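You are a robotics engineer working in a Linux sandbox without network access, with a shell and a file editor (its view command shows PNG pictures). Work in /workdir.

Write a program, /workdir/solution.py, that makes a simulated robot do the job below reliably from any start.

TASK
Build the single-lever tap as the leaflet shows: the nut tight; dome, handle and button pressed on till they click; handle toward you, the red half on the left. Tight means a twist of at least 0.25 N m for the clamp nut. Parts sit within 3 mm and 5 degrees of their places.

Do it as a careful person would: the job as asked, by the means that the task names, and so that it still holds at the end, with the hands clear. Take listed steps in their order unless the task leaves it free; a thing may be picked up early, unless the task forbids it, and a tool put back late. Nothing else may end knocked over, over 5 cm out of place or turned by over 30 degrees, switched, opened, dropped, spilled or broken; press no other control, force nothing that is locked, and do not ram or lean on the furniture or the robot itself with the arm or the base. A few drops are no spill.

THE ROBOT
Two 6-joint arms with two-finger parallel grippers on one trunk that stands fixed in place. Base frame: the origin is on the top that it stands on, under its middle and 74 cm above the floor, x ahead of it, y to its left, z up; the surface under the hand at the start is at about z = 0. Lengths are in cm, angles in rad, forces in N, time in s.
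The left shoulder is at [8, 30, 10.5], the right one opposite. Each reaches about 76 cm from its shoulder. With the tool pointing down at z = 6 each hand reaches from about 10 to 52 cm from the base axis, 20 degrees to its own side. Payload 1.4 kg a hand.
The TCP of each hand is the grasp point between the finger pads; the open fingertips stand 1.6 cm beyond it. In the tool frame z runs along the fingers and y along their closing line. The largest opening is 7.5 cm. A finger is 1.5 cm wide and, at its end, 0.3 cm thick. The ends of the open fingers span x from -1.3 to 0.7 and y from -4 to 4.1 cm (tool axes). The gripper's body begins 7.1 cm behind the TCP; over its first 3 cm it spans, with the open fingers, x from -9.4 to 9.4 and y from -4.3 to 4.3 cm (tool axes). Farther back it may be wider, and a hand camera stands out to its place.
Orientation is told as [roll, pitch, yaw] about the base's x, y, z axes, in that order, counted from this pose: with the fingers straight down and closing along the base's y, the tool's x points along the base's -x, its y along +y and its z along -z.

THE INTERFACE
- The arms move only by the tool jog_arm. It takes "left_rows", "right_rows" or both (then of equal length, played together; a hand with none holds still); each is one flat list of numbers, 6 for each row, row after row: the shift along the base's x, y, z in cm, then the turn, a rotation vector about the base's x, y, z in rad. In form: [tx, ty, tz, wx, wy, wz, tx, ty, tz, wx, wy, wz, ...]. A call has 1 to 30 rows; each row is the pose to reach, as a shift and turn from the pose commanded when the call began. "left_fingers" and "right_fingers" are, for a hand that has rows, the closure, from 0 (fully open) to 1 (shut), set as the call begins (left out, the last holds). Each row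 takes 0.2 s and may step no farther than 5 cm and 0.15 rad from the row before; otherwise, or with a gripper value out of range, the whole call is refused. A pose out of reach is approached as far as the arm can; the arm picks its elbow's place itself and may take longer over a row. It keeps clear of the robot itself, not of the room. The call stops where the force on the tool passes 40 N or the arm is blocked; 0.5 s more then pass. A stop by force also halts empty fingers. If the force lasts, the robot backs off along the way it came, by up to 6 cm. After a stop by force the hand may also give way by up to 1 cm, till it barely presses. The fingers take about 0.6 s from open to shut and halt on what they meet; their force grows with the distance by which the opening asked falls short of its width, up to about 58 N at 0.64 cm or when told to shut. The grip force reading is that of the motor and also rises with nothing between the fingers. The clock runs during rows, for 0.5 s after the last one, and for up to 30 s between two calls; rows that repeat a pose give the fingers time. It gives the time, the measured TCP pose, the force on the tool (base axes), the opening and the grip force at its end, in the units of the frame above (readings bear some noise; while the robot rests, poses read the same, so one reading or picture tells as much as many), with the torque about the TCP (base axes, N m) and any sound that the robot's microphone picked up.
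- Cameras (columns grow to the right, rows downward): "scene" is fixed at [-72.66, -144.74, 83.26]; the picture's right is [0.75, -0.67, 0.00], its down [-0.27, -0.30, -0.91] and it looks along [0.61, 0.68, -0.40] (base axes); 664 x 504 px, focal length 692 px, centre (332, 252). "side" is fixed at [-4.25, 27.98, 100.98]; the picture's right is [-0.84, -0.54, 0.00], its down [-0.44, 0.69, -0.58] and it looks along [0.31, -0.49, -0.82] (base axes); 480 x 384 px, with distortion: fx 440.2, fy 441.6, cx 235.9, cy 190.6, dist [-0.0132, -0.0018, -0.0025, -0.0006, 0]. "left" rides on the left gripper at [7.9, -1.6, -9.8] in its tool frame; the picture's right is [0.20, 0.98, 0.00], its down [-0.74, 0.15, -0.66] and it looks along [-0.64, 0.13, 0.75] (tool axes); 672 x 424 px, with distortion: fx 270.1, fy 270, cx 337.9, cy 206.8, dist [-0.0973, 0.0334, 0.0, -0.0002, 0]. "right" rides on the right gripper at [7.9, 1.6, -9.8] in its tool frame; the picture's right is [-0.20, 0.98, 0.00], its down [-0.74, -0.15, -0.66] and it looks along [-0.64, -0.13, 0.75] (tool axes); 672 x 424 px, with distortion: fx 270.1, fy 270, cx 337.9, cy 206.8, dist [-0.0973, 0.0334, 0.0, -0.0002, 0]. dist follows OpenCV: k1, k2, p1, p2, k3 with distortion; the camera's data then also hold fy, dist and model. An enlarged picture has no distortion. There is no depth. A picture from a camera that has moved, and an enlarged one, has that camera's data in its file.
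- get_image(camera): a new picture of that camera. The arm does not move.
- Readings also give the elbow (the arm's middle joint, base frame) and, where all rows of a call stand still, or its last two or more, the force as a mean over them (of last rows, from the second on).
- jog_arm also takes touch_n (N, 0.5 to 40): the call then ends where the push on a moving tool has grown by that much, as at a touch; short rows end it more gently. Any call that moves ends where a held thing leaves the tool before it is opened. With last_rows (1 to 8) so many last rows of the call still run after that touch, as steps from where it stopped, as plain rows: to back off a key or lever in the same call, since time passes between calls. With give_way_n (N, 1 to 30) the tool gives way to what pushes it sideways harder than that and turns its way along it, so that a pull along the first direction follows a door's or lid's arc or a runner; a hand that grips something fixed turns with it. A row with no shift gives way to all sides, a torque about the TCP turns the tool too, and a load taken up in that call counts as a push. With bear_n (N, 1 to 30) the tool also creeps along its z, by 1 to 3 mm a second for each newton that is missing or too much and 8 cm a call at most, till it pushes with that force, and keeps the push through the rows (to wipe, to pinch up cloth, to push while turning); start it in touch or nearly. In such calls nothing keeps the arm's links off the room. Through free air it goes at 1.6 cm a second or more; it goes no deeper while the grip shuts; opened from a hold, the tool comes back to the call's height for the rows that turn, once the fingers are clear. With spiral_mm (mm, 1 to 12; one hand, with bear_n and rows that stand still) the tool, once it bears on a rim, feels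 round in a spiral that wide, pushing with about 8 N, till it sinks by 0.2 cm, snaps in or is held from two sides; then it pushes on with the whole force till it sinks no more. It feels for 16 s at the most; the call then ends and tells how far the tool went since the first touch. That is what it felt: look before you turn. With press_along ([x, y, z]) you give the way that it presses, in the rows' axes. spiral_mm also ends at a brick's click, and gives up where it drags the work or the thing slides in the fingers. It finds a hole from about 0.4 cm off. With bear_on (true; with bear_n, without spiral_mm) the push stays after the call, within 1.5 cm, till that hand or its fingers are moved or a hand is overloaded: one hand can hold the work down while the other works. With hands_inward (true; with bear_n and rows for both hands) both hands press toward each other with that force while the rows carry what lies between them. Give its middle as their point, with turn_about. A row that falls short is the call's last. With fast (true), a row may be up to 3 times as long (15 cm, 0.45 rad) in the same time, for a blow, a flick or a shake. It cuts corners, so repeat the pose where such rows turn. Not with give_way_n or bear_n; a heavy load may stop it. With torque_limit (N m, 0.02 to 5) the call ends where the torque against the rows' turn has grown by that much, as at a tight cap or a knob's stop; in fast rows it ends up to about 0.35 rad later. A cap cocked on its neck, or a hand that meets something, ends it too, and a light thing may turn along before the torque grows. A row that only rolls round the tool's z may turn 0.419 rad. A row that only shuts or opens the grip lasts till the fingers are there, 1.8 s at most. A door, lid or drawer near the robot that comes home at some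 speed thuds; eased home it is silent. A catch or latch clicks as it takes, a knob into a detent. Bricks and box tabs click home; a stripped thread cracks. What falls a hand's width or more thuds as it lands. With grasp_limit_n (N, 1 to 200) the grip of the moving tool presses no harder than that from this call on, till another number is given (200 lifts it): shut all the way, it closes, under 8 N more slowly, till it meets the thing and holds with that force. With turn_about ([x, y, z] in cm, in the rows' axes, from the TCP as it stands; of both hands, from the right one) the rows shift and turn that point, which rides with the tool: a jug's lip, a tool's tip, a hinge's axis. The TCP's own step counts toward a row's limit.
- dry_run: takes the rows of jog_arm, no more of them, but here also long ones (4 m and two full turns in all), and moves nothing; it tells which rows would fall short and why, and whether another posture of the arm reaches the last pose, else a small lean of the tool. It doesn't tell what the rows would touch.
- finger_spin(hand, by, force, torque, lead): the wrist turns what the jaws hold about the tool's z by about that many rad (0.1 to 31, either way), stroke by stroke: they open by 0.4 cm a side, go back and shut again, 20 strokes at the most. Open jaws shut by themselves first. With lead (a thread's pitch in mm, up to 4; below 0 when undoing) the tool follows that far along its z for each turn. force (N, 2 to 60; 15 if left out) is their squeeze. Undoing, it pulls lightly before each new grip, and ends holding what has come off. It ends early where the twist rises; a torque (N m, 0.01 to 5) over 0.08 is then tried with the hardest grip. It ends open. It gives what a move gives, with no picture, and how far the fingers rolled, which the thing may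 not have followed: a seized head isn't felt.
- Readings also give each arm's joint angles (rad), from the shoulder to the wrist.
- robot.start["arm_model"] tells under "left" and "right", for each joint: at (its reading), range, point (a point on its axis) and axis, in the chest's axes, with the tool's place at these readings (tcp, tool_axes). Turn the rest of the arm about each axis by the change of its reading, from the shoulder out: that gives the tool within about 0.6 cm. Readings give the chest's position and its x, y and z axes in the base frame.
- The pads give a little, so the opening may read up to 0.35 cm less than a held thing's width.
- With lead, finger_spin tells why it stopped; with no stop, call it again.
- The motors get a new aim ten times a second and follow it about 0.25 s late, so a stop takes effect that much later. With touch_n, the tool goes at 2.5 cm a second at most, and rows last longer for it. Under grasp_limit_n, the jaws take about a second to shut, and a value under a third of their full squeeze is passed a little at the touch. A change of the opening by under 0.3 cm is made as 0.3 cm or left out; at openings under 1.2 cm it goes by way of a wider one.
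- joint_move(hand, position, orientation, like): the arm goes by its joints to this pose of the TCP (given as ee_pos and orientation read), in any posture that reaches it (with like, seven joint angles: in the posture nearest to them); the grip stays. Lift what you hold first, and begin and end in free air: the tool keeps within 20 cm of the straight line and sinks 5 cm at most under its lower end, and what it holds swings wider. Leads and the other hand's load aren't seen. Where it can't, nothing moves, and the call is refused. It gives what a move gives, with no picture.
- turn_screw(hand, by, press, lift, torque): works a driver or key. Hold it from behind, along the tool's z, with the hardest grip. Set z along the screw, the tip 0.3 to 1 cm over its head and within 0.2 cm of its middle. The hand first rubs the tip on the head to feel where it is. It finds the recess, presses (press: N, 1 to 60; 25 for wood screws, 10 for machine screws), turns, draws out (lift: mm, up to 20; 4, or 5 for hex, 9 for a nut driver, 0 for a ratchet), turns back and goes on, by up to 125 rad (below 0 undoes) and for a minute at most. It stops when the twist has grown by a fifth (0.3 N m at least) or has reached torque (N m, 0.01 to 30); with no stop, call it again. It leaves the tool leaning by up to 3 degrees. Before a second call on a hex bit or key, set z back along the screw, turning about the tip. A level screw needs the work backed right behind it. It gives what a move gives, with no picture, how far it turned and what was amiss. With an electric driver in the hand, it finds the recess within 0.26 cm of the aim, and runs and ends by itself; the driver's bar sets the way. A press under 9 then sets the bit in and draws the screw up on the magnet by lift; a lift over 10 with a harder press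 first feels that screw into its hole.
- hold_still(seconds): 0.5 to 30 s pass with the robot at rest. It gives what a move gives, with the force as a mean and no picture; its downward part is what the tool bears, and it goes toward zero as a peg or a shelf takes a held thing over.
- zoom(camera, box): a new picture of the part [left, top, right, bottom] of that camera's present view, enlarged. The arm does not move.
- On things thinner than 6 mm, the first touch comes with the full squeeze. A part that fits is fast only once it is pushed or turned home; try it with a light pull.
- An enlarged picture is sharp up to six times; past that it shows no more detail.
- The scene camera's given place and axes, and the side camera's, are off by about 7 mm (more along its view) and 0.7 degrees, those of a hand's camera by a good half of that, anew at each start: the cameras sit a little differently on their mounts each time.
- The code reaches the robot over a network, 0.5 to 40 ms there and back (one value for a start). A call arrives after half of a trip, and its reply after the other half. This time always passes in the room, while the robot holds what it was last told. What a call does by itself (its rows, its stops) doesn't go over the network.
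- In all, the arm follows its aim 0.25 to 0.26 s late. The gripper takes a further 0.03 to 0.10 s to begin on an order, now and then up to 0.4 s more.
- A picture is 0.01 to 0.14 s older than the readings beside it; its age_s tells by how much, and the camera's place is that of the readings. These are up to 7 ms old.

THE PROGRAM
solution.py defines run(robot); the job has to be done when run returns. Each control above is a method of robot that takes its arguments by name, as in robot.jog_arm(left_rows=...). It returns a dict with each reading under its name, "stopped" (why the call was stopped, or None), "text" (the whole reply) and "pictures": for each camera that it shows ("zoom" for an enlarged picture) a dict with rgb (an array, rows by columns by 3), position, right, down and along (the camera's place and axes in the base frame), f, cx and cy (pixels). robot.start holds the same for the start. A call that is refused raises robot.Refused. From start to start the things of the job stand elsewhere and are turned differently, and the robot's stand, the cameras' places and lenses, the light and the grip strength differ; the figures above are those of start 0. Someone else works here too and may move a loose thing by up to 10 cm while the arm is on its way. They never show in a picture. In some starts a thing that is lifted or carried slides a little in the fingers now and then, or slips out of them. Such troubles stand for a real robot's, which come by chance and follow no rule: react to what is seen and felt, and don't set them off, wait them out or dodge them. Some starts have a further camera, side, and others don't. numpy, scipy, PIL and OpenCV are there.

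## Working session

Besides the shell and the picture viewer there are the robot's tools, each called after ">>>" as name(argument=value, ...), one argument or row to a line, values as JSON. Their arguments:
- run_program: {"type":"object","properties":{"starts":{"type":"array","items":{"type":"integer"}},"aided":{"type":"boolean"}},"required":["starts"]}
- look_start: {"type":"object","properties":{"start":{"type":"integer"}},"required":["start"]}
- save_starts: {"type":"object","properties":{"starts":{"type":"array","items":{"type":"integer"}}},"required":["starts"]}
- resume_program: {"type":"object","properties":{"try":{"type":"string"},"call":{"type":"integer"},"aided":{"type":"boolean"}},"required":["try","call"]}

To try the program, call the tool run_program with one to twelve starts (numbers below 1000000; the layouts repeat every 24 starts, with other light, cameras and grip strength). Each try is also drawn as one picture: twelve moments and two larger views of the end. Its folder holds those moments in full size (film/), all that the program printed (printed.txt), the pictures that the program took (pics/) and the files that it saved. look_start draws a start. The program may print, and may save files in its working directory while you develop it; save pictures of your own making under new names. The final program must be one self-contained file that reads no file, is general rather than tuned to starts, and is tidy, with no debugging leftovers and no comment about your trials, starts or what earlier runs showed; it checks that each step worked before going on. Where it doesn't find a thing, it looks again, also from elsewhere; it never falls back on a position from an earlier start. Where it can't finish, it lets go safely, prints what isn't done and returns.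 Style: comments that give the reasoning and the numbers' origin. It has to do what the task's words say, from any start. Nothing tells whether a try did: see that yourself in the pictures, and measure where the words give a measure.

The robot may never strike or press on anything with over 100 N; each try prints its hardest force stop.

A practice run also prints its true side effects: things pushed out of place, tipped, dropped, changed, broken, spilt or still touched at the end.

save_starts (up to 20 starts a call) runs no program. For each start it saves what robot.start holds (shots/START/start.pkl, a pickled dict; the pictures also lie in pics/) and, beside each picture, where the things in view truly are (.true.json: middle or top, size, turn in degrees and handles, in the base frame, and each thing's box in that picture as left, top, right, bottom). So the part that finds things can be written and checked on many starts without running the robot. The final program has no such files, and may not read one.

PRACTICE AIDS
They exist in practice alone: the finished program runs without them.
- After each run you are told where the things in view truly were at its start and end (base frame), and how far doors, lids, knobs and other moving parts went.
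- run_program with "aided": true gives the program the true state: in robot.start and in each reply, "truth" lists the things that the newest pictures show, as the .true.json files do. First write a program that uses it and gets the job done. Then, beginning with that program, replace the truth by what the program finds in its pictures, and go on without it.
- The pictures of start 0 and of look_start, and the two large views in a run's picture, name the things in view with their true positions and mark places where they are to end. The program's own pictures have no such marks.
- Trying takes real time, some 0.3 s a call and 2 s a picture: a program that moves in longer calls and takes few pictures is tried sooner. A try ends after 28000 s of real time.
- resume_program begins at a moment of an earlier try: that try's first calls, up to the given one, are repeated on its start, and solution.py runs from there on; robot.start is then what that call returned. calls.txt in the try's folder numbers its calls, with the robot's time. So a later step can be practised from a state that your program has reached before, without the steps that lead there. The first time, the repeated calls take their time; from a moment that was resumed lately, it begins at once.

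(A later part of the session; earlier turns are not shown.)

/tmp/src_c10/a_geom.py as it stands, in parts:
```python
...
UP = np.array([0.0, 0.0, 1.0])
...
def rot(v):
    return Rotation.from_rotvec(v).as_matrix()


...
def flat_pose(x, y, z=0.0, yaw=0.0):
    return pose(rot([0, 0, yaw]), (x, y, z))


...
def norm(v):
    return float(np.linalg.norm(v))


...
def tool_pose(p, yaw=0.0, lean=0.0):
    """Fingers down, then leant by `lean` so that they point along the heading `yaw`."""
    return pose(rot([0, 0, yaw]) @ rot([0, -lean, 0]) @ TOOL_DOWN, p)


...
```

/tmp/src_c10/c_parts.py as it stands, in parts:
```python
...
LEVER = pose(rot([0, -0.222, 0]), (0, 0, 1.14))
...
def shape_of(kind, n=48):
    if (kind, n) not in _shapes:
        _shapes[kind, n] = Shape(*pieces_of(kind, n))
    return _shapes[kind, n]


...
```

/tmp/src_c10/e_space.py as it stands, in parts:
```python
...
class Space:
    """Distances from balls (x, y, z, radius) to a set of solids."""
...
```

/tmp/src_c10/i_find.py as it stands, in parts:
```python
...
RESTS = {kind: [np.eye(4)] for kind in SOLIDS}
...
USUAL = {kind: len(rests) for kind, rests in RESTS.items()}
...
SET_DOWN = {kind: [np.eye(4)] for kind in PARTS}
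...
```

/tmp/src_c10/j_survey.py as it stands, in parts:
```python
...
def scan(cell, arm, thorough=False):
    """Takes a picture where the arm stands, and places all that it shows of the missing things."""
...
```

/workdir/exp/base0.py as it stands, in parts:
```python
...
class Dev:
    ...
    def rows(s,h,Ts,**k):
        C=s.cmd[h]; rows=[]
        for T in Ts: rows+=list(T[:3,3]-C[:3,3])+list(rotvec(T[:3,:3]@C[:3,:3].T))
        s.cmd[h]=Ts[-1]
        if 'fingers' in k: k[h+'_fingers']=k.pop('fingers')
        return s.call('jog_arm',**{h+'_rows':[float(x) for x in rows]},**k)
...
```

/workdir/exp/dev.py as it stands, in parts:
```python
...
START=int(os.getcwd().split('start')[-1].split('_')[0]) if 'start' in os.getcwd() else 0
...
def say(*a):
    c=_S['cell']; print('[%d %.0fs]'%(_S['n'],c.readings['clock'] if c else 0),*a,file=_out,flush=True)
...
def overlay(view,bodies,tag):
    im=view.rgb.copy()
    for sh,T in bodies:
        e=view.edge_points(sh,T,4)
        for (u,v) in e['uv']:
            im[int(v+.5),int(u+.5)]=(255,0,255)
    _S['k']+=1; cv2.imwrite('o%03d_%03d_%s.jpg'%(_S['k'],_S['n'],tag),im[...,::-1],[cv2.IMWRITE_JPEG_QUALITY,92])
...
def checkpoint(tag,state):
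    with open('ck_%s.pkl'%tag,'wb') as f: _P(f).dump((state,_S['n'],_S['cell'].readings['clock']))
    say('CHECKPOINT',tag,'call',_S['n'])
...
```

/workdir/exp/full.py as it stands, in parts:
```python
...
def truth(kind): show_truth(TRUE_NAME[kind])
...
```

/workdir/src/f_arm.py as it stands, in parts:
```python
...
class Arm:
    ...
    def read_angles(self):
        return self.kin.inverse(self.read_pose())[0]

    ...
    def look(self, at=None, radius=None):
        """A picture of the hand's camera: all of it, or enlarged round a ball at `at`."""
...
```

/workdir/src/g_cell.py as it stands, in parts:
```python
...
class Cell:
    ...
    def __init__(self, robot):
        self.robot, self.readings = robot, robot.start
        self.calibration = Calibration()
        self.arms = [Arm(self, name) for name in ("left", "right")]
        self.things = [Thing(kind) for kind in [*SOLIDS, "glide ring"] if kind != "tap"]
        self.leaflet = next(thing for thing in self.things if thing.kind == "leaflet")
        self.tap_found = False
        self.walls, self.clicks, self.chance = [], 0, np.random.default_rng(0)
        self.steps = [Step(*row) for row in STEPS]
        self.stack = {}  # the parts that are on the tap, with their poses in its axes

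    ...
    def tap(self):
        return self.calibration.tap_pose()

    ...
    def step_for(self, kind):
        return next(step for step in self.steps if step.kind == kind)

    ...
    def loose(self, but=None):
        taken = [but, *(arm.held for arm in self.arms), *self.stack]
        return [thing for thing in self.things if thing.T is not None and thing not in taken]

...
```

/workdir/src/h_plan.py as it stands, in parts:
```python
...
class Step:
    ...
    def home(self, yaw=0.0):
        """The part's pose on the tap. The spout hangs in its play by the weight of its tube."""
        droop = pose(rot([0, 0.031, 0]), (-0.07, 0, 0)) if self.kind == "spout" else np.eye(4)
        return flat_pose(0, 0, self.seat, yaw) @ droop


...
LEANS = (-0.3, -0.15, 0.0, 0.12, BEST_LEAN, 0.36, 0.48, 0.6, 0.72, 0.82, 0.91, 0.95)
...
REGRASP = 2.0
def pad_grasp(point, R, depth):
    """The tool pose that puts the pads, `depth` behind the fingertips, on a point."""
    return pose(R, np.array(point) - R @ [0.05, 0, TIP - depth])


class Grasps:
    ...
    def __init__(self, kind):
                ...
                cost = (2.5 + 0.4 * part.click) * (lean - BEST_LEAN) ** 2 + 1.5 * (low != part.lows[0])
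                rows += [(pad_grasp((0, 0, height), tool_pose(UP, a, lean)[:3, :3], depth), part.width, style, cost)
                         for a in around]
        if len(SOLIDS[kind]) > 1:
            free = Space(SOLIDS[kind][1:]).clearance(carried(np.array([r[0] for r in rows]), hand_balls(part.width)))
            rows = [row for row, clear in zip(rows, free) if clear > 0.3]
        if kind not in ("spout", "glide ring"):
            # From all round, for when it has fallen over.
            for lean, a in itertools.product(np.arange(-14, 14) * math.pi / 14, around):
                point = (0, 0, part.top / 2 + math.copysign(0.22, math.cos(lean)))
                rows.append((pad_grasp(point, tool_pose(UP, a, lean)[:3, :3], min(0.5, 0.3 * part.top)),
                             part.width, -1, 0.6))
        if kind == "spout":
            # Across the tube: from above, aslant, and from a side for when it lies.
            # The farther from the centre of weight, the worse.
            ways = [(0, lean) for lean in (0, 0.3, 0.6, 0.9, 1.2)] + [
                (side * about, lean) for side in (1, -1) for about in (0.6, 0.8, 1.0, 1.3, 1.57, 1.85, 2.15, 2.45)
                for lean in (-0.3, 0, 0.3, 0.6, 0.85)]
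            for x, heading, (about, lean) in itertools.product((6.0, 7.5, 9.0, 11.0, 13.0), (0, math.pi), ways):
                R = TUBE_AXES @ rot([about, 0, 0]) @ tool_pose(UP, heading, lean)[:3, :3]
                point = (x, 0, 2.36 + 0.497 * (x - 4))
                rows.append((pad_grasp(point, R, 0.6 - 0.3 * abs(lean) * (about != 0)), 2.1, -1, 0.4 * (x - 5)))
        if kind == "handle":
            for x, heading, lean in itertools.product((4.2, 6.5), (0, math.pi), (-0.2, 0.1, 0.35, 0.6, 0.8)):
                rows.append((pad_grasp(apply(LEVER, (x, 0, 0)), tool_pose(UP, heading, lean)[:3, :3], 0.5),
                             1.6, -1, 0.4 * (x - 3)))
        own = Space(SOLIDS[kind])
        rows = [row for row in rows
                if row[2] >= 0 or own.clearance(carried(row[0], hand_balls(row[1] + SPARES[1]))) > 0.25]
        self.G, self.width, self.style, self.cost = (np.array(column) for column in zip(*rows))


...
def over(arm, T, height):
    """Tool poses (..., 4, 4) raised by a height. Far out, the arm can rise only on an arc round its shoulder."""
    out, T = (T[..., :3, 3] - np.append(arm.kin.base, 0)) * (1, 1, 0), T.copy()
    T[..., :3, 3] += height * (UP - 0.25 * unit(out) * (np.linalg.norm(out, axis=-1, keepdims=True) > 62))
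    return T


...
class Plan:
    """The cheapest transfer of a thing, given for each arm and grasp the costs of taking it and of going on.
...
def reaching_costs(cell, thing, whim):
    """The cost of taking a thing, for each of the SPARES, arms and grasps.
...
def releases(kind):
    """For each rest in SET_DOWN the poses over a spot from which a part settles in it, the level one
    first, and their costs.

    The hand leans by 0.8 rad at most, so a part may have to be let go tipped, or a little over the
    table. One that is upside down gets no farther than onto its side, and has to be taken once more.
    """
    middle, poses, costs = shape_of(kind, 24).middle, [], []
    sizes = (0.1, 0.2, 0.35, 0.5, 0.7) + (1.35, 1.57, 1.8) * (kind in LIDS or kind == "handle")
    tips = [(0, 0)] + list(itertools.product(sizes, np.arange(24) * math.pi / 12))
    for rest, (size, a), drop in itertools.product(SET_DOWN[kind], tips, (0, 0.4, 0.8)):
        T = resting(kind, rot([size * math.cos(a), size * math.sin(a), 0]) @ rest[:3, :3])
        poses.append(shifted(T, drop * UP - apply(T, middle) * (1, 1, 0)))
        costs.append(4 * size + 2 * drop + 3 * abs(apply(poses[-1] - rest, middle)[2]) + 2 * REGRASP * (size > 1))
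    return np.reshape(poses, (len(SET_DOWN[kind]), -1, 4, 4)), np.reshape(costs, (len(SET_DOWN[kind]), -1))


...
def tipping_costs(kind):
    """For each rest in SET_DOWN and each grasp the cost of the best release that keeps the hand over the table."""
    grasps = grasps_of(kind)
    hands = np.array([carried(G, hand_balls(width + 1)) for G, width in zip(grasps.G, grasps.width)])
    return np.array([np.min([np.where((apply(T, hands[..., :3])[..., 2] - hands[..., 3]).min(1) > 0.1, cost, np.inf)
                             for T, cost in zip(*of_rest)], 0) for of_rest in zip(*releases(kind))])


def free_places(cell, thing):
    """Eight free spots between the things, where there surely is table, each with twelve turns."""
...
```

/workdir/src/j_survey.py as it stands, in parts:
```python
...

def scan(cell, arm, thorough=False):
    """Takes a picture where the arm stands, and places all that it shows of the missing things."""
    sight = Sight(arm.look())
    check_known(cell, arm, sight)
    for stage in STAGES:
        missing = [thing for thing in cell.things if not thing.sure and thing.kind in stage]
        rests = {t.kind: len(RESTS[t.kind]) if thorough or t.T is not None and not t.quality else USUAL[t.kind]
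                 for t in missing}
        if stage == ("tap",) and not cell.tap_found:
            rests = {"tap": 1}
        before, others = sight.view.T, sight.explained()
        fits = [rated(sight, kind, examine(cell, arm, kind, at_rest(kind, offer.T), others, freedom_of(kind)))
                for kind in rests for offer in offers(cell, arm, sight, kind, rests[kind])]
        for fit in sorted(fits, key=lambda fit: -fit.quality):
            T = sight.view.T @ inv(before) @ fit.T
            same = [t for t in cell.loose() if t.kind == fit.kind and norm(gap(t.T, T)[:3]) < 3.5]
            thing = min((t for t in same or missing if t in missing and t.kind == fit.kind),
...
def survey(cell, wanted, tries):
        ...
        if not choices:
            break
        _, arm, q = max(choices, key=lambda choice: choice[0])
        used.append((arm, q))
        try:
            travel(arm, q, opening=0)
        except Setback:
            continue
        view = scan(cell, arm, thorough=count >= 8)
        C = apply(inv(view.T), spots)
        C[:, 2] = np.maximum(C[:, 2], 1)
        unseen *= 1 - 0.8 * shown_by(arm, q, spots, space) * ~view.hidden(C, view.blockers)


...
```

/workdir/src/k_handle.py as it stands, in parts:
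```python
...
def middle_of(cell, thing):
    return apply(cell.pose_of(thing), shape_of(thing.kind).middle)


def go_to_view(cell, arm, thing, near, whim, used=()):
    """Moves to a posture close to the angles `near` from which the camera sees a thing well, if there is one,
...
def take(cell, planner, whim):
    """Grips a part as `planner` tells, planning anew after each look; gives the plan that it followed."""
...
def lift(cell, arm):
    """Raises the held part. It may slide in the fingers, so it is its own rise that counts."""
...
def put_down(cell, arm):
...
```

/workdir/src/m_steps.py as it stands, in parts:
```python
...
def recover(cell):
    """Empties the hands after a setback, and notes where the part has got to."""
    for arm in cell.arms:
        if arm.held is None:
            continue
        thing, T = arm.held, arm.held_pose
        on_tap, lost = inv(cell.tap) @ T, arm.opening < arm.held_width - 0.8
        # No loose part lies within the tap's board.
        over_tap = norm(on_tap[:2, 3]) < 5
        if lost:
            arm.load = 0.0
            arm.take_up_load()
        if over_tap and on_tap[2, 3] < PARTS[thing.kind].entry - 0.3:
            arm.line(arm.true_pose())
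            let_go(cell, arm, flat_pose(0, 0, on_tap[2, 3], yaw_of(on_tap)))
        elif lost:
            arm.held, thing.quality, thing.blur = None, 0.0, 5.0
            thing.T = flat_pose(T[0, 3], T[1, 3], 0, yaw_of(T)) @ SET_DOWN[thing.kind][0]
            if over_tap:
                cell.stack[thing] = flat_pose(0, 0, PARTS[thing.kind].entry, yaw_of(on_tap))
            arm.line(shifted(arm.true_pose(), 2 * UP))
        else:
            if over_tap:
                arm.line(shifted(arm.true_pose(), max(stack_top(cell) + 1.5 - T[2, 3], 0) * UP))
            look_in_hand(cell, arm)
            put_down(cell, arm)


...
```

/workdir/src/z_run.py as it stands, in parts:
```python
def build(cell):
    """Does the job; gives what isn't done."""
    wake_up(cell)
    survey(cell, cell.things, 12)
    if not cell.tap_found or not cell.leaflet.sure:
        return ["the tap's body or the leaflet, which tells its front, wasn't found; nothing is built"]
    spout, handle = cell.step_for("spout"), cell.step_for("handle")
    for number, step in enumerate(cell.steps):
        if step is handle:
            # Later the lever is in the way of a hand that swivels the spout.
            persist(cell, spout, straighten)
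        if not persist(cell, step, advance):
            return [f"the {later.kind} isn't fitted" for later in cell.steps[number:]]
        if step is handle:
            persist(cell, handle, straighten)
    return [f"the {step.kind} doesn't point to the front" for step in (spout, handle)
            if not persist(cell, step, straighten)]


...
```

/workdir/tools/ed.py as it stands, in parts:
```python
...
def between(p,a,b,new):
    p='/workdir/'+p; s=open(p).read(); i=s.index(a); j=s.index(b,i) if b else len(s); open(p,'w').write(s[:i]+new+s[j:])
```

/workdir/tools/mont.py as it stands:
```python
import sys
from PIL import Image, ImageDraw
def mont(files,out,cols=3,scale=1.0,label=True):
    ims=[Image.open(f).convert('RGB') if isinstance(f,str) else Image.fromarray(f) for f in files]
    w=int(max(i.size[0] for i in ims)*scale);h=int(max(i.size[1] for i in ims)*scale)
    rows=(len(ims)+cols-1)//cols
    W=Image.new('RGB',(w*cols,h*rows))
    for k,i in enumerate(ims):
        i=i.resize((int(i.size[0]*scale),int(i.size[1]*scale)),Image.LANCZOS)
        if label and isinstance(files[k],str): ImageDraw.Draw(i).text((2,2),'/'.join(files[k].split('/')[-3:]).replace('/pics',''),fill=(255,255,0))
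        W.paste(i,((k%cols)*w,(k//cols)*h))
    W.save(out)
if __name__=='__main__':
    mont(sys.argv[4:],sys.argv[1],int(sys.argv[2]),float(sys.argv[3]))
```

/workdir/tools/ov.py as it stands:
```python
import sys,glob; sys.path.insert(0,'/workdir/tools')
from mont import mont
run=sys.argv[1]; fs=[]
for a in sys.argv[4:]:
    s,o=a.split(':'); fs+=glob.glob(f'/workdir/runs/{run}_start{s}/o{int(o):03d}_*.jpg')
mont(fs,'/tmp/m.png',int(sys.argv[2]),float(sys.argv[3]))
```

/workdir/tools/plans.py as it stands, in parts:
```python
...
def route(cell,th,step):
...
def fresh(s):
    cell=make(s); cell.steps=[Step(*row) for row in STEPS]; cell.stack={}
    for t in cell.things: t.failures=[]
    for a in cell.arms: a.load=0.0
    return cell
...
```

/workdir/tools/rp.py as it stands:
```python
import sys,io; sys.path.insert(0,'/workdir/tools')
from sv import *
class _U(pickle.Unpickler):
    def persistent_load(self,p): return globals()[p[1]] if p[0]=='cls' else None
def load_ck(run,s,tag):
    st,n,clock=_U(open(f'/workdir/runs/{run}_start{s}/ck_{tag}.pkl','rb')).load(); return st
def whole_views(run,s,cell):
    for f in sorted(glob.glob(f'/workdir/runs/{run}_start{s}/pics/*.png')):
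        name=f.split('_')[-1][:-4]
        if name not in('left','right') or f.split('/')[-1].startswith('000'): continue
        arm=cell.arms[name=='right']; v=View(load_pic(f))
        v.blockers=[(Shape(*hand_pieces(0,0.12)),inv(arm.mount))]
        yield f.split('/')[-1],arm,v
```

```bash
cd /workdir; cat > /tmp/t2.py <<'E'
import sys; sys.path.insert(0,'/workdir/tools')
from plans import *
s=int(sys.argv[1]); cell=fresh(s); rng=np.random.default_rng(s)
for step in cell.steps:
    L=[t for t in cell.loose() if t.kind==step.kind]
    th=step.thing=min(L,key=lambda t:norm(t.T[:2,3]-cell.tap[:2,3]))
    k=step.kind
    rests={'base ring':[1],'spout':[4],'cartridge':[1,2,5,6],'nut':[1,2],'dome':[1,2],'handle':[1,2,3,4],'button':[1,2,7]}.get(k,[])
    for r in rests:
        t0=time.time(); P=free_places(cell,th); th.T=P[rng.integers(48)]@flat_pose(0,0,0,rng.uniform(0,.5))@RESTS[k][r]
        print(s,'rest',r,route(cell,th,step),'%.0fs'%(time.time()-t0),flush=True)
    cell.stack[th]=step.home()
E
(OMP_NUM_THREADS=1 python /tmp/t2.py 6 > /tmp/p1.txt 2>&1 & OMP_NUM_THREADS=1 python /tmp/t2.py 16 > /tmp/p2.txt 2>&1; wait); cat /tmp/p1.txt /tmp/p2.txt
```

```text
6 rest 1 base:l9.0(0.67)>[33,3 tip 0.20 r0]l1.1(0.36) 8s
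6 rest 4 spou:r9.2(0.84)>[36,1 tip 0.00 r2]r5.0(0.56)>[44,-2 tip 0.00 r1]l1.0(0.70) 18s
6 rest 1 cart:l8.4(0.67)>[29,9 tip 0.20 r0]l1.4(0.36) 4s
6 rest 2 cart:l12.0(0.52)>[34,-2 tip 0.70 r0]l1.5(0.48) 4s
6 rest 5 cart:l7.5(0.67) 2s
6 rest 6 cart:l9.1(0.45)>[26,2 tip 0.35 r0]l1.4(0.36) 4s
6 rest 1 nut:l20.5(0.67)>[32,4 tip 0.26 r4]r11.0(0.68)>[39,7 tip 0.35 r0]l1.3(0.48) 14s
6 rest 2 nut:r11.8(0.68)>[25,9 tip 0.35 r0]l1.4(0.36) 7s
6 rest 1 dome:r19.5(0.90)>[28,-9 tip 0.26 r7]l4.8(0.90)>[20,6 tip 0.00 r0]l1.2(0.36) 14s
6 rest 2 dome:r4.8(0.90)>[28,-8 tip 0.00 r0]l1.2(0.36) 7s
6 rest 1 hand:r6.8(0.95)>[29,-10 tip 0.10 r0]l1.3(0.36) 4s
6 rest 2 hand:l6.2(0.95)>[24,2 tip 0.10 r0]l1.2(0.36) 3s
6 rest 3 hand:r18.9(0.72)>[30,5 tip 0.09 r1]r16.4(0.75)>[28,4 tip 0.24 r1]r11.4(0.62)>[45,2 tip 0.70 r0]l1.3(0.36) 9s
6 rest 4 hand:r18.2(0.73)>[19,-9 tip 0.09 r2]r11.2(0.62)>[24,-5 tip 0.70 r0]l1.4(0.36) 6s
6 rest 1 butt:r20.7(0.67)>[26,-2 tip 0.35 r8]l10.1(0.67)>[27,7 tip 0.35 r0]l2.4(0.36) 15s
6 rest 2 butt:r11.2(0.52)>[39,7 tip 0.35 r0]l2.4(0.36) 7s
6 rest 7 butt:r10.7(0.52)>[22,3 tip 0.35 r0]l2.5(0.36) 7s
16 rest 1 base:r2.6(0.75) 0s
16 rest 4 spou:r9.3(0.84)>[19,-7 tip 0.00 r3]l4.8(0.65)>[27,-10 tip 0.10 r1]l1.1(0.80) 16s
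16 rest 1 cart:r9.3(0.52)>[39,12 tip 0.35 r0]l1.5(0.48) 4s
16 rest 2 cart:r13.6(0.68)>[41,-18 tip 0.20 r0]r1.8(0.48) 4s
16 rest 5 cart:r5.5(0.66)>[32,12 tip 0.00 r0]r1.5(0.48) 4s
16 rest 6 cart:r9.1(0.71)>[25,5 tip 0.35 r0]r1.9(0.24) 4s
16 rest 1 nut:r27.0(0.22)NOPLACE 7s
16 rest 2 nut:r10.4(0.52)>[22,-12 tip 0.35 r0]r1.6(0.48) 6s
16 rest 1 dome:r19.5(0.90)>[28,-21 tip 0.26 r5]r12.1(0.34)>[31,11 tip 0.50 r0]r1.4(0.36) 12s
16 rest 2 dome:l5.9(1.00)>[26,4 tip 0.00 r0]r1.3(0.36) 6s
16 rest 1 hand:NONE 0s
16 rest 2 hand:l11.3(0.62)>[28,6 tip 0.70 r0]r1.5(0.36) 3s
16 rest 3 hand:l19.5(0.85)>[33,9 tip 0.28 r1]l26.2(0.72)>[34,9 tip 0.09 r1]l26.1(0.72)>[33,-29 tip 0.09 r1]r11.9(0.62)>[23,-15 tip 0.70 r0]r1.7(0.36) 11s
16 rest 4 hand:r19.4(0.84)>[37,-24 tip 0.17 r2]r26.2(0.72)>[37,-25 tip 0.09 r2]r7.2(0.95)>[26,-24 tip 0.10 r0]r2.2(0.24) 8s
16 rest 1 butt:r20.8(0.67)>[22,-12 tip 0.35 r9]l12.8(0.34)>[21,-12 tip 0.70 r0]r3.9(0.72) 14s
16 rest 2 butt:l11.5(0.22)>[25,2 tip 0.50 r0]r2.8(0.48) 7s
16 rest 7 butt:l10.2(0.67)>[26,2 tip 0.35 r0]r2.8(0.48) 7s
```

```bash
cd /workdir; cat > /tmp/e4.py <<'E'
import sys; sys.path.insert(0,'tools'); from ed import *
H='src/h_plan.py'
sub(H,'np.arange(-14, 14) * math.pi / 14','np.arange(-16, 16) * math.pi / 16')
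sub(H,'''(0.1, 0.2, 0.35, 0.5, 0.7) + (1.35, 1.57, 1.8) * (kind in LIDS or kind == "handle")''','(0.1, 0.2, 0.35, 0.5, 0.7, 1.35, 1.57, 1.8, 2.7)')
sub(H,'2 * REGRASP * (size > 1))','10 * (size > 1))')
between(H,'''            for x, heading, lean in itertools.product((4.2, 6.5)''','        own = Space(','''            # Across the lever: its width, or its thickness for when it lies on a side.
            for x, heading, lean, side in itertools.product((4.2, 6.5), (0, math.pi), LEANS[::2], (0, 1, -1)):
                R = rot([side * math.pi / 2, 0, 0]) @ tool_pose(UP, heading, lean)[:3, :3]
                rows.append((LEVER @ pad_grasp((x, 0, 0), R, 0.5), 0.6 if side else 1.6, -1, 0.4 * (x - 3)))
''')
M='src/m_steps.py'
sub(M,'arm.opening < arm.held_width - 0.8','arm.opening < max(arm.held_width - 0.8, 0.25)')
J='src/j_survey.py'
sub(J,'def scan(cell, arm, thorough=False):','def scan(cell, arm):')
sub(J,'''        rests = {t.kind: len(RESTS[t.kind]) if thorough or t.T is not None and not t.quality else USUAL[t.kind]
                 for t in missing}
''','''        rests = {thing.kind: (UNLIKE if cell.disturbed else USUAL)[thing.kind] for thing in missing}
''')
sub(J,'''        view = scan(cell, arm, thorough=count >= 8)
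''','''        cell.disturbed |= count >= 8
        view = scan(cell, arm)
''')
sub('src/g_cell.py','        self.tap_found = False\n','''        # Till the work begins, things lie as they were laid out; later they may have fallen over.
        self.tap_found, self.disturbed = False, False
''')
sub('src/z_run.py','''    spout, handle = cell.step_for''','''    cell.disturbed = True
    spout, handle = cell.step_for''')
E
python /tmp/e4.py; cat > exp/flip.py <<'E'

def turn_over(cell,kind,rest,moves):
    """test aid: lays a part into a fallen rest"""
    global Detour
    thing=next(t for t in cell.things if t.kind==kind); step=cell.step_for(kind); keep_=SET_DOWN[kind],Detour
    SET_DOWN[kind]=[RESTS[kind][rest]]; releases.cache_clear(); tipping_costs.cache_clear()
    class Detour:
        def __init__(s,cell,thing,step):
            s.places=free_places(cell,thing); s.lying=np.zeros((1,96)); s.free=np.ones((1,96),bool)
    try:
        for k in range(moves):
            try:
                plan=take(cell,lambda: Plan(cell,thing,reaching_costs(cell,thing,0),tipping_costs(kind)),0)
                lift(cell,plan.arm); put_down(cell,plan.arm)
            except Setback: recover(cell); break
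        arm=plan.arm
        for k in range(2):
            go_to_view(cell,arm,thing,arm.read_angles(),3*k); v=arm.look(middle_of(cell,thing),shape_of(kind).radius+2.5); truth(kind)
            pickle.dump(dict(rgb=v.rgb,T=v.T,f=v.f,centre=v.centre,guess=thing.T),open('fallen_%s%d.pkl'%(kind,k),'wb'))
            overlay(v,[],'fallen')
    except Exception as e: say('FLIP FAILED',repr(e))
    finally:
        SET_DOWN[kind],Detour=keep_; releases.cache_clear(); tipping_costs.cache_clear()
_persist2=persist
def persist(cell,step,action):
    if _S['p']==0 and _S['skip']<=1 and not getattr(cell,'flipped',0):
        for kind,rest,moves in json.load(open('/workdir/flips.json'))[str(START)]: say('FLIP',kind,rest); turn_over(cell,kind,rest,moves)
        cell.flipped=1; checkpoint('p1',dict(cell=cell,p=1)); return False
    return _persist2(cell,step,action)
E
echo '{"17":[["nut",1,2],["dome",1,2],["button",1,2],["handle",3,2],["cartridge",5,1]]}' > flips.json
python tools/build.py exp/dev.py exp/full.py exp/flip.py; OMP_NUM_THREADS=1 python /tmp/t2.py 16 | grep "hand\|nut"
```

```text
16 rest 1 nut:r31.3(0.20)>[27,-20 tip 0.44 r1]l26.3(0.79)>[28,21 tip 0.26 r6]r7.8(0.79)>[22,-12 tip 0.10 r0]r1.6(0.48) 20s
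16 rest 2 nut:l10.7(0.47)>[25,4 tip 0.35 r0]r1.5(0.48) 6s
16 rest 1 hand:r10.7(0.65)>[37,-26 tip 0.50 r0]r1.3(0.36) 4s
16 rest 2 hand:r8.7(0.08)>[31,-23 tip 0.70 r0]r2.3(0.36) 3s
16 rest 3 hand:l25.4(0.74)>[26,-25 tip 0.28 r1]r8.8(0.08)>[31,-28 tip 0.50 r0]r1.8(0.36) 6s
16 rest 4 hand:r25.2(0.90)>[36,-23 tip 0.09 r2]r9.3(0.41)>[36,-23 tip 0.70 r0]r1.4(0.36) 5s
```

>>> run_program(
  starts=[17],
  aided=true,
)

```text
start 17: the program ran to its end; ended at 431 s after 242 calls; force stops 0; side effects: none; picture: runs/034_start17/film.png
truly, at the start (base frame, cm): base ring middle [51.2, 24.4, 0.6], turned -110.0 degrees; glide ring middle [49.2, 45.7, 1.8], turned -43.0 degrees; tap spout middle [29.3, 28.2, 2.6], turned -70.0 degrees; glide ring middle [43.1, 39.1, 1.8], turned -43.0 degrees; tap cartridge middle [28.4, 8.8, 3.0], turned -135.0 degrees; clamp nut middle [-4.9, 16.0, 1.3], turned 157.0 degrees; dome cover middle [8.4, -10.8, 1.8], turned 177.0 degrees; tap handle middle [38.8, 11.1, 1.7], turned -156.0 degrees; red and blue button middle [13.2, -4.9, 0.5], turned -178.0 degrees; ribbed board middle [46.2, 42.4, 0.8], turned -133.0 degrees; peg board middle [62.6, 35.7, 2.9], turned -135.0 degrees; single-lever tap leaflet middle [50.9, -3.1, 13.3], turned -130.0 degrees
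truly, at the end (base frame, cm): base ring middle [51.2, 24.4, 0.6], turned -110.0 degrees; glide ring middle [49.2, 45.7, 1.8], turned -43.0 degrees; tap spout middle [29.1, 28.2, 2.6], turned -69.0 degrees; glide ring middle [43.1, 39.1, 1.8], turned -43.0 degrees; tap cartridge middle [26.9, 39.1, 1.9], turned 59.0 degrees; clamp nut middle [-4.9, 16.0, 1.3], turned 157.0 degrees; dome cover middle [22.0, -9.7, 1.8], turned -179.0 degrees; tap handle middle [46.2, 30.2, 1.7], turned -106.0 degrees; red and blue button middle [19.4, -4.3, 0.5], turned 30.0 degrees; single-lever tap leaflet middle [50.9, -3.1, 13.3], turned -130.0 degrees; ribbed board middle [46.2, 42.4, 0.8], turned -133.0 degrees
Not done: the base ring isn't fitted; the glide ring isn't fitted; the spout isn't fitted; the glide ring isn't fitted; the cartridge isn't fitted; the nut isn't fitted; the dome isn't fitted; the handle isn't fitted; the button isn't fitted.
```

```bash
cd /workdir; grep "FLIP\|GRIP\|gripped\|SETBACK\|place\|located\|LET_GO\|TRUE\|LOCATE" runs/034_start17/out.txt | cut -c1-150 | awk '!(/TRUE/ && prev==substr($0,index($0,"TRUE"))) {print} /TRUE/{prev=substr($0,index($0,"TRUE"))}'; python -c "
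import sys,glob; sys.path.insert(0,'tools')
from mont import mont
mont(sorted(glob.glob('runs/034_start17/o*fallen.jpg')),'/tmp/m.png',4,0.5)"
```

```text
[38 37s] FLIP nut 1
[43 45s]    fit nut score 0.81 n 656 surprise 13 [ 0.18  0.01  0.38 -0.01  1.18 -0.42] LOCATE o30
[43 45s] located nut off 0.59 [-3.61 16.11  0.03]
[43 45s]    TRUE clamp nut [-4.9, 16.0, 1.3] yaw 157.0 tilt 0 [0.0, 2.6]
[49 45s] GRIP nut left cost 20.6 VIA lean 0.79 open 6.6 at [-3.61 16.11] target 
[53 55s]    fit nut score 0.21 n 457 surprise 0 [ 0.09  0.08  0.01 -0.09 -0.07  0.12] LOCATE o31
[53 55s] SETBACK the nut isn't where it was
[53 55s] FLIP FAILED UnboundLocalError("cannot access local variable 'plan' where it is not associated with a value")
[53 55s] FLIP dome 1
[58 65s]    fit dome score 0.63 n 360 surprise 4 [ 0.6  -0.12  0.49 -0.6   0.13 -0.11] LOCATE o33
[58 65s] located dome off 0.58 [  9.42 -10.72   0.01]
[58 65s]    TRUE dome cover [8.4, -10.8, 1.8] yaw 177.0 tilt 0 [0.0, 3.6]
[59 65s] GRIP dome left cost 19.7 VIA lean 0.82 open 7.3 at [  9.42 -10.72] target 
[62 70s]    fit dome score 0.69 n 280 surprise 2 [-0.21  0.09  0.08  0.54  0.28  1.68] LOCATE o34
[62 70s] located dome off 0.11 [  9.32 -10.73   0.01]
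[65 78s] gripped True 5.42 51.5 [ 1.25  0.38  1.86  0.65  0.77 -1.17] [ 0.02  0.01  0.07  0.08 -0.14 -0.09]
[67 82s]    TRUE dome cover [8.2, -10.7, 6.7] yaw 177.0 tilt 1 [4.9, 8.5]
[67 82s] place [13.09  6.43  2.75] tilt 1.57 yaw -2.62 tool lean 0.75
[70 94s]    TRUE dome cover [12.7, 8.1, 7.9] yaw -31.0 tilt 90 [4.1, 11.7]
[75 108s] LET_GO dome [13.09  6.17  2.63]
[84 119s]    fit dome score 0.67 n 429 surprise 3 [ 0.04  0.04 -0.3  -0.63 -0.39 -0.86] LOCATE o40
[84 119s] located dome off 0.17 [12.4   6.68  2.74]
[84 119s]    TRUE dome cover [12.4, 8.2, 2.7] yaw -32.0 tilt 91 [-1.1, 6.6]
[85 119s] GRIP dome right cost 4.3 VIA lean 1.96 open 7.3 at [12.4   6.68] target 
[88 126s]    fit dome score 0.50 n 487 surprise 4 [-0.23  0.09 -0.26 -0.53 -0.04  0.06] LOCATE o41
[88 126s] located dome off 0.19 [12.24  6.77  2.74]
[91 134s] gripped True 5.38 51.3 [1.18 0.22 2.06 0.36 1.16 0.35] [0.   0.   0.01 0.06 0.11 0.02]
[93 137s]    TRUE dome cover [12.5, 8.1, 7.6] yaw -31.0 tilt 90 [3.8, 11.4]
[93 137s] place [21.84 -9.4   4.13] tilt 2.79 yaw 0.52 tool lean 0.83
[95 144s]    TRUE dome cover [21.8, -9.8, 7.4] yaw -178.0 tilt 159 [4.6, 10.3]
[100 158s] LET_GO dome [21.87 -9.09  4.17]
[104 165s]    TRUE dome cover [22.0, -9.7, 1.8] yaw -179.0 tilt 180 [0.0, 3.6]
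[106 168s] FLIP button 1
[120 173s]    fit button score 0.98 n 521 surprise 0 [-0.   -0.01 -0.02  0.24  0.11 -0.14] LOCATE o47
[120 173s] located button off 0.05 [13.83 -4.77 -0.  ]
[120 173s]    TRUE red and blue button [13.2, -4.9, 0.5] yaw -178.0 tilt 0 [0.0, 1.0]
[127 184s]    fit button score 0.99 n 543 surprise 6 [-0.01  0.15  0.2  -0.22  0.35  0.59] LOCATE o49
[127 184s] located button off 0.19 [13.98 -4.87  0.02]
[128 184s] GRIP button left cost 19.7 VIA lean 0.72 open 3.8 at [13.98 -4.87] target 
[131 191s]    fit button score 1.00 n 410 surprise 8 [-0.04 -0.27  0.21 -0.54  0.58  0.03] LOCATE o50
[131 191s] located button off 0.09 [14.   -4.96  0.02]
[134 200s] gripped True 1.85 50.7 [ 1.28 -0.01  2.41  0.07  1.4  -0.17] [ 0.08  0.    0.1  -0.11 -0.08  0.08]
[136 203s]    TRUE red and blue button [13.0, -5.0, 5.5] yaw -178.0 tilt 0 [5.0, 6.0]
[136 203s] place [22.42 14.24  0.97] tilt 1.34 yaw 0.52 tool lean 0.63
[138 209s]    TRUE red and blue button [20.8, 14.1, 6.0] yaw 120.0 tilt 78 [4.9, 7.1]
[142 220s] LET_GO button [22.54 14.33  1.2 ]
[148 231s]    fit button score 0.68 n 383 surprise 0 [-0.02  0.02  0.02 -0.15  0.06  1.66] LOCATE o54
[148 231s] located button off 0.12 [22.42 14.55  1.  ]
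[148 231s]    TRUE red and blue button [20.9, 14.3, 1.0] yaw 119.0 tilt 84 [-0.1, 2.0]
[148 231s] GRIP button left cost 3.1 VIA lean 1.96 open 3.8 at [22.42 14.55] target 
[151 237s]    fit button score 0.65 n 308 surprise 1 [-0.06 -0.04 -0.04  0.29  0.21 -1.84] LOCATE o55
[151 237s] located button off 0.13 [22.4  14.49  1.  ]
[154 246s] gripped True 1.82 51.0 [0.37 0.23 2.13 1.08 1.26 0.87] [ 0.03  0.   -0.02  0.1  -0.29  0.12]
[156 249s]    TRUE red and blue button [21.0, 14.2, 6.0] yaw 118.0 tilt 84 [5.0, 7.1]
[156 249s] place [20.12 -4.21  1.31] tilt 2.64 yaw -1.05 tool lean 0.78
[158 255s]    TRUE red and blue button [19.1, -3.9, 6.1] yaw 30.0 tilt 151 [5.1, 7.0]
[163 269s] LET_GO button [20.32 -4.51  1.33]
[167 276s]    TRUE red and blue button [19.4, -4.3, 0.5] yaw 30.0 tilt 180 [0.0, 1.0]
[169 277s] FLIP handle 3
[172 281s]    fit handle score 0.68 n 196 surprise 0 [-0.03  0.04 -0.02  0.02  0.04 -0.5 ] LOCATE o61
[172 281s] located handle off 0.05 [41.07  8.44 -0.01]
[172 281s]    TRUE tap handle [38.8, 11.1, 1.7] yaw -156.0 tilt 0 [0.0, 3.4]
[172 281s] GRIP handle left cost 21.6 VIA lean 0.39 open 6.3 at [41.07  8.44] target 
[175 286s]    fit handle score 0.58 n 190 surprise 5 [-0.25 -0.18 -0.19  0.14  0.16 -0.54] LOCATE o62
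[175 286s] located handle off 0.27 [40.84  8.26 -0.02]
[178 294s] gripped True 4.4 51.3 [ 0.55  0.39  1.78  0.62  1.53 -0.07] [-0.03 -0.02 -0.04  0.05 -0.14 -0.03]
[180 298s]    TRUE tap handle [38.5, 11.2, 6.4] yaw -156.0 tilt 1 [4.6, 8.2]
[180 298s] place [38.9   2.02  1.02] tilt 0.51 yaw 2.63 tool lean 0.77
[182 302s]    TRUE tap handle [35.0, 4.4, 6.4] yaw -121.0 tilt 29 [2.1, 10.7]
[187 316s] LET_GO handle [39.08  1.94  1.15]
[193 323s]    fit handle score 0.74 n 189 surprise 0 [ 0.03 -0.01 -0.01  0.05  0.08  0.13] LOCATE o68
[193 323s] located handle off 0.04 [39.33  2.05 -0.  ]
[193 323s]    TRUE tap handle [35.6, 3.1, 1.7] yaw -112.0 tilt 0 [0.0, 3.4]
[193 323s] GRIP handle left cost 21.6 VIA lean 0.26 open 3.4 at [39.33  2.05] target 
[196 328s]    fit handle score 0.64 n 163 surprise 1 [-0.04 -0.13 -0.05  0.07  0.17  0.13] LOCATE o69
[196 328s] located handle off 0.14 [39.31  1.91 -0.  ]
[199 336s] gripped True 1.72 51.4 [0.73 0.45 1.63 0.86 1.65 0.36] [ 0.02  0.    0.03 -0.19  0.1  -0.06]
[201 340s]    TRUE tap handle [35.3, 3.2, 6.3] yaw -113.0 tilt 1 [4.5, 8.1]
[201 340s] place [49.5  29.73  1.02] tilt 0.51 yaw -3.13 tool lean 0.73
[203 344s]    TRUE tap handle [44.7, 30.0, 6.8] yaw -93.0 tilt 30 [2.5, 11.1]
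[209 361s] LET_GO handle [49.75 29.74  0.96]
[214 368s]    TRUE tap handle [46.2, 30.2, 1.7] yaw -106.0 tilt 0 [0.0, 3.4]
[216 371s] FLIP cartridge 5
[219 378s]    fit cartridge score 0.84 n 436 surprise 0 [-0.01  0.   -0.02 -0.11  0.06 -0.28] LOCATE o75
[219 378s] located cartridge off 0.02 [29.34  8.86 -0.01]
[219 378s]    TRUE tap cartridge [28.4, 8.8, 3.0] yaw -135.0 tilt 0 [0.0, 6.0]
[219 378s] GRIP cartridge left cost 1.0 VIA lean 0.91 open 5.3 at [29.34  8.86] target 
[222 383s]    fit cartridge score 0.91 n 407 surprise 17 [-0.05 -0.07 -0.33  0.04  0.74 -0.4 ] LOCATE o76
[222 383s] located cartridge off 0.14 [29.38  8.74 -0.04]
[225 392s] gripped True 3.31 51.4 [ 0.39 -0.05  2.39  0.4   0.73 -0.97] [ 0.   -0.    0.   -0.14  0.13  0.06]
[227 395s]    TRUE tap cartridge [28.4, 8.9, 7.9] yaw -135.0 tilt 0 [4.9, 11.0]
[227 395s] place [30.55 38.42  1.74] tilt 1.57 yaw 0.26 tool lean 0.67
[230 406s]    TRUE tap cartridge [26.9, 39.6, 7.3] yaw 57.0 tilt 93 [4.6, 10.0]
[235 420s] LET_GO cartridge [30.72 38.28  1.51]
[239 426s]    TRUE tap cartridge [26.9, 39.1, 1.9] yaw 59.0 tilt 90 [-0.6, 4.3]
```

View /tmp/m.png

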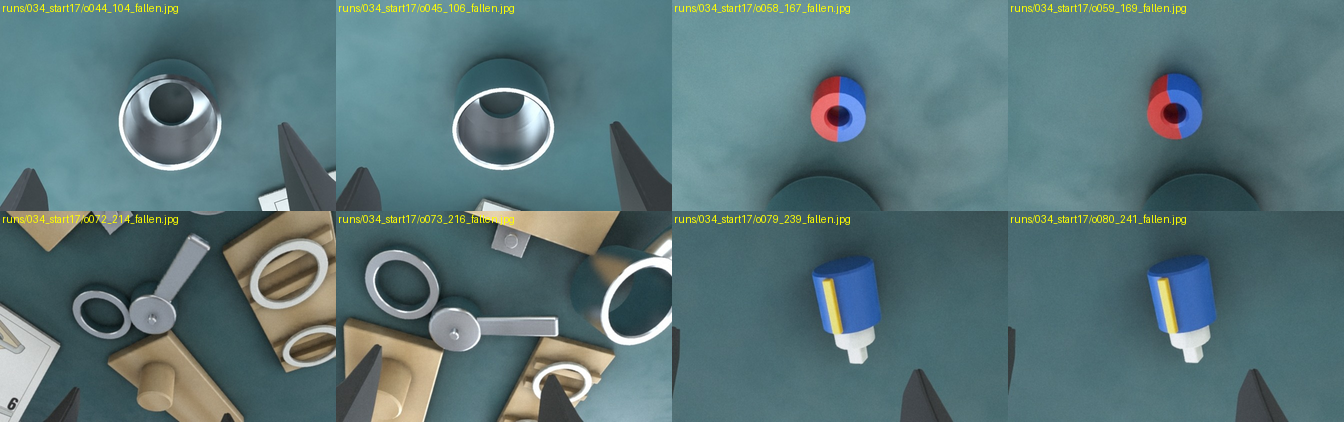

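```bash
cd /workdir; python tools/ov.py 034 3 0.7 17:30 17:31 17:41 17:54 17:55 17:62; sed -n '/FLIP nut/,/FLIP dome/p' runs/034_start17/out.txt | cut -c1-200
```

```text
[38 37s] FLIP nut 1
[41 45s] view nut left [ 0.21 15.26 16.14] lean 0.36
[42 45s] SCAN left [ 1.86 -0.51  2.05  1.47  1.25 -1.19] missing [] o29
[43 45s]    fit nut score 0.81 n 656 surprise 13 [ 0.18  0.01  0.38 -0.01  1.18 -0.42] LOCATE o30
[43 45s] located nut off 0.59 [-3.61 16.11  0.03]
[43 45s]    TRUE clamp nut [-4.9, 16.0, 1.3] yaw 157.0 tilt 0 [0.0, 2.6]
[49 45s] GRIP nut left cost 20.6 VIA lean 0.79 open 6.6 at [-3.61 16.11] target 
[52 55s]   steady [ 0.02 -0.   -0.01  0.06 -0.2  -0.05]
[53 55s]    fit nut score 0.21 n 457 surprise 0 [ 0.09  0.08  0.01 -0.09 -0.07  0.12] LOCATE o31
[53 55s] SETBACK the nut isn't where it was
[53 55s] FLIP FAILED UnboundLocalError("cannot access local variable 'plan' where it is not associated with a value")
[53 55s] FLIP dome 1
```

View /tmp/m.png

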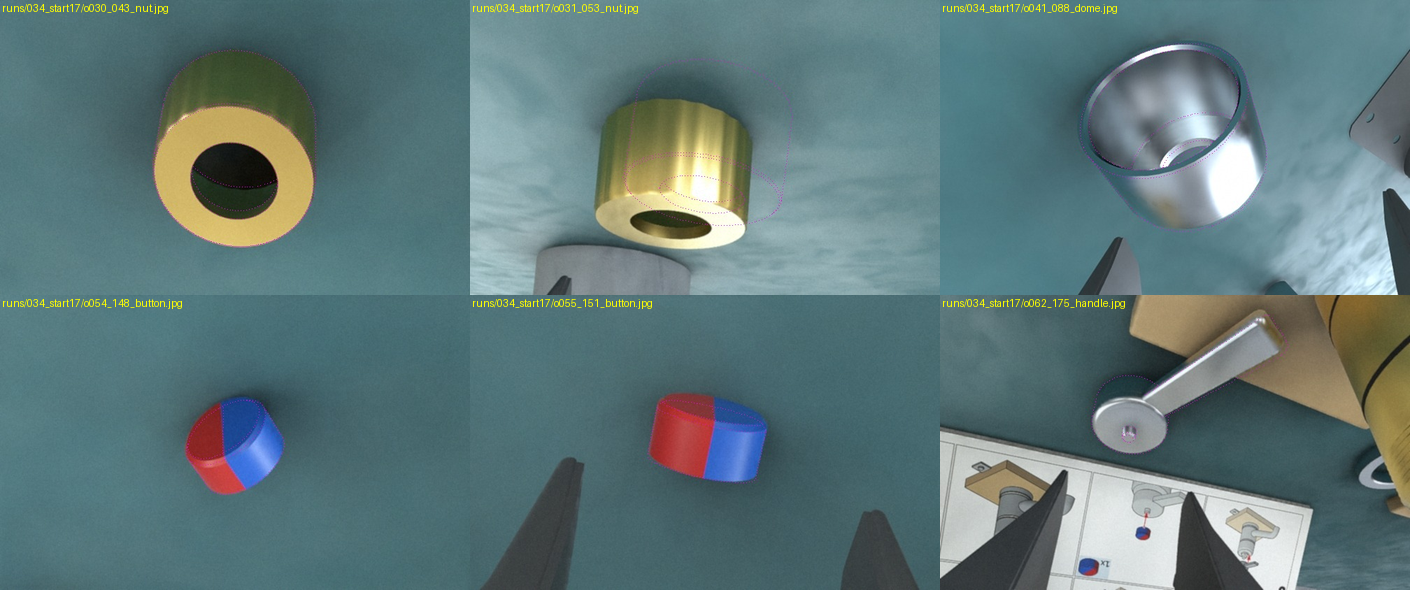

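```bash
cd /workdir; ls; wc -l src/*; ls runs | tail -8; ls exp tools
```

```text
exp
flips.json
pics
resume.txt
runs
shots
solution.py
src
src_ctx6
start0
tools
   169 src/a_geom.py
   121 src/b_mesh.py
   105 src/c_parts.py
   237 src/d_vision.py
   125 src/e_space.py
   253 src/f_arm.py
   233 src/g_cell.py
   319 src/h_plan.py
   282 src/i_find.py
   259 src/j_survey.py
   240 src/k_handle.py
   157 src/l_fit.py
   144 src/m_steps.py
    40 src/z_run.py
  2684 total
029_start34
029_start37
029_start42
030_start7
031_start7
032_start7
033_start28
034_start17
exp:
base0.py
dev.py
e1.py
e2.py
e3.py
e4.py
flip.py
full.py
p1.py
p2.py
p3.py
probe.py
s1.py
s2.py
t1.py
t2.py

tools:
build.py
calib.py
ed.py
exq.py
exs.py
lib.py
mont.py
ov.py
plans.py
rp.py
shapes0.py
sm.py
stack.py
sv.py
taps.json
weigh.py
```

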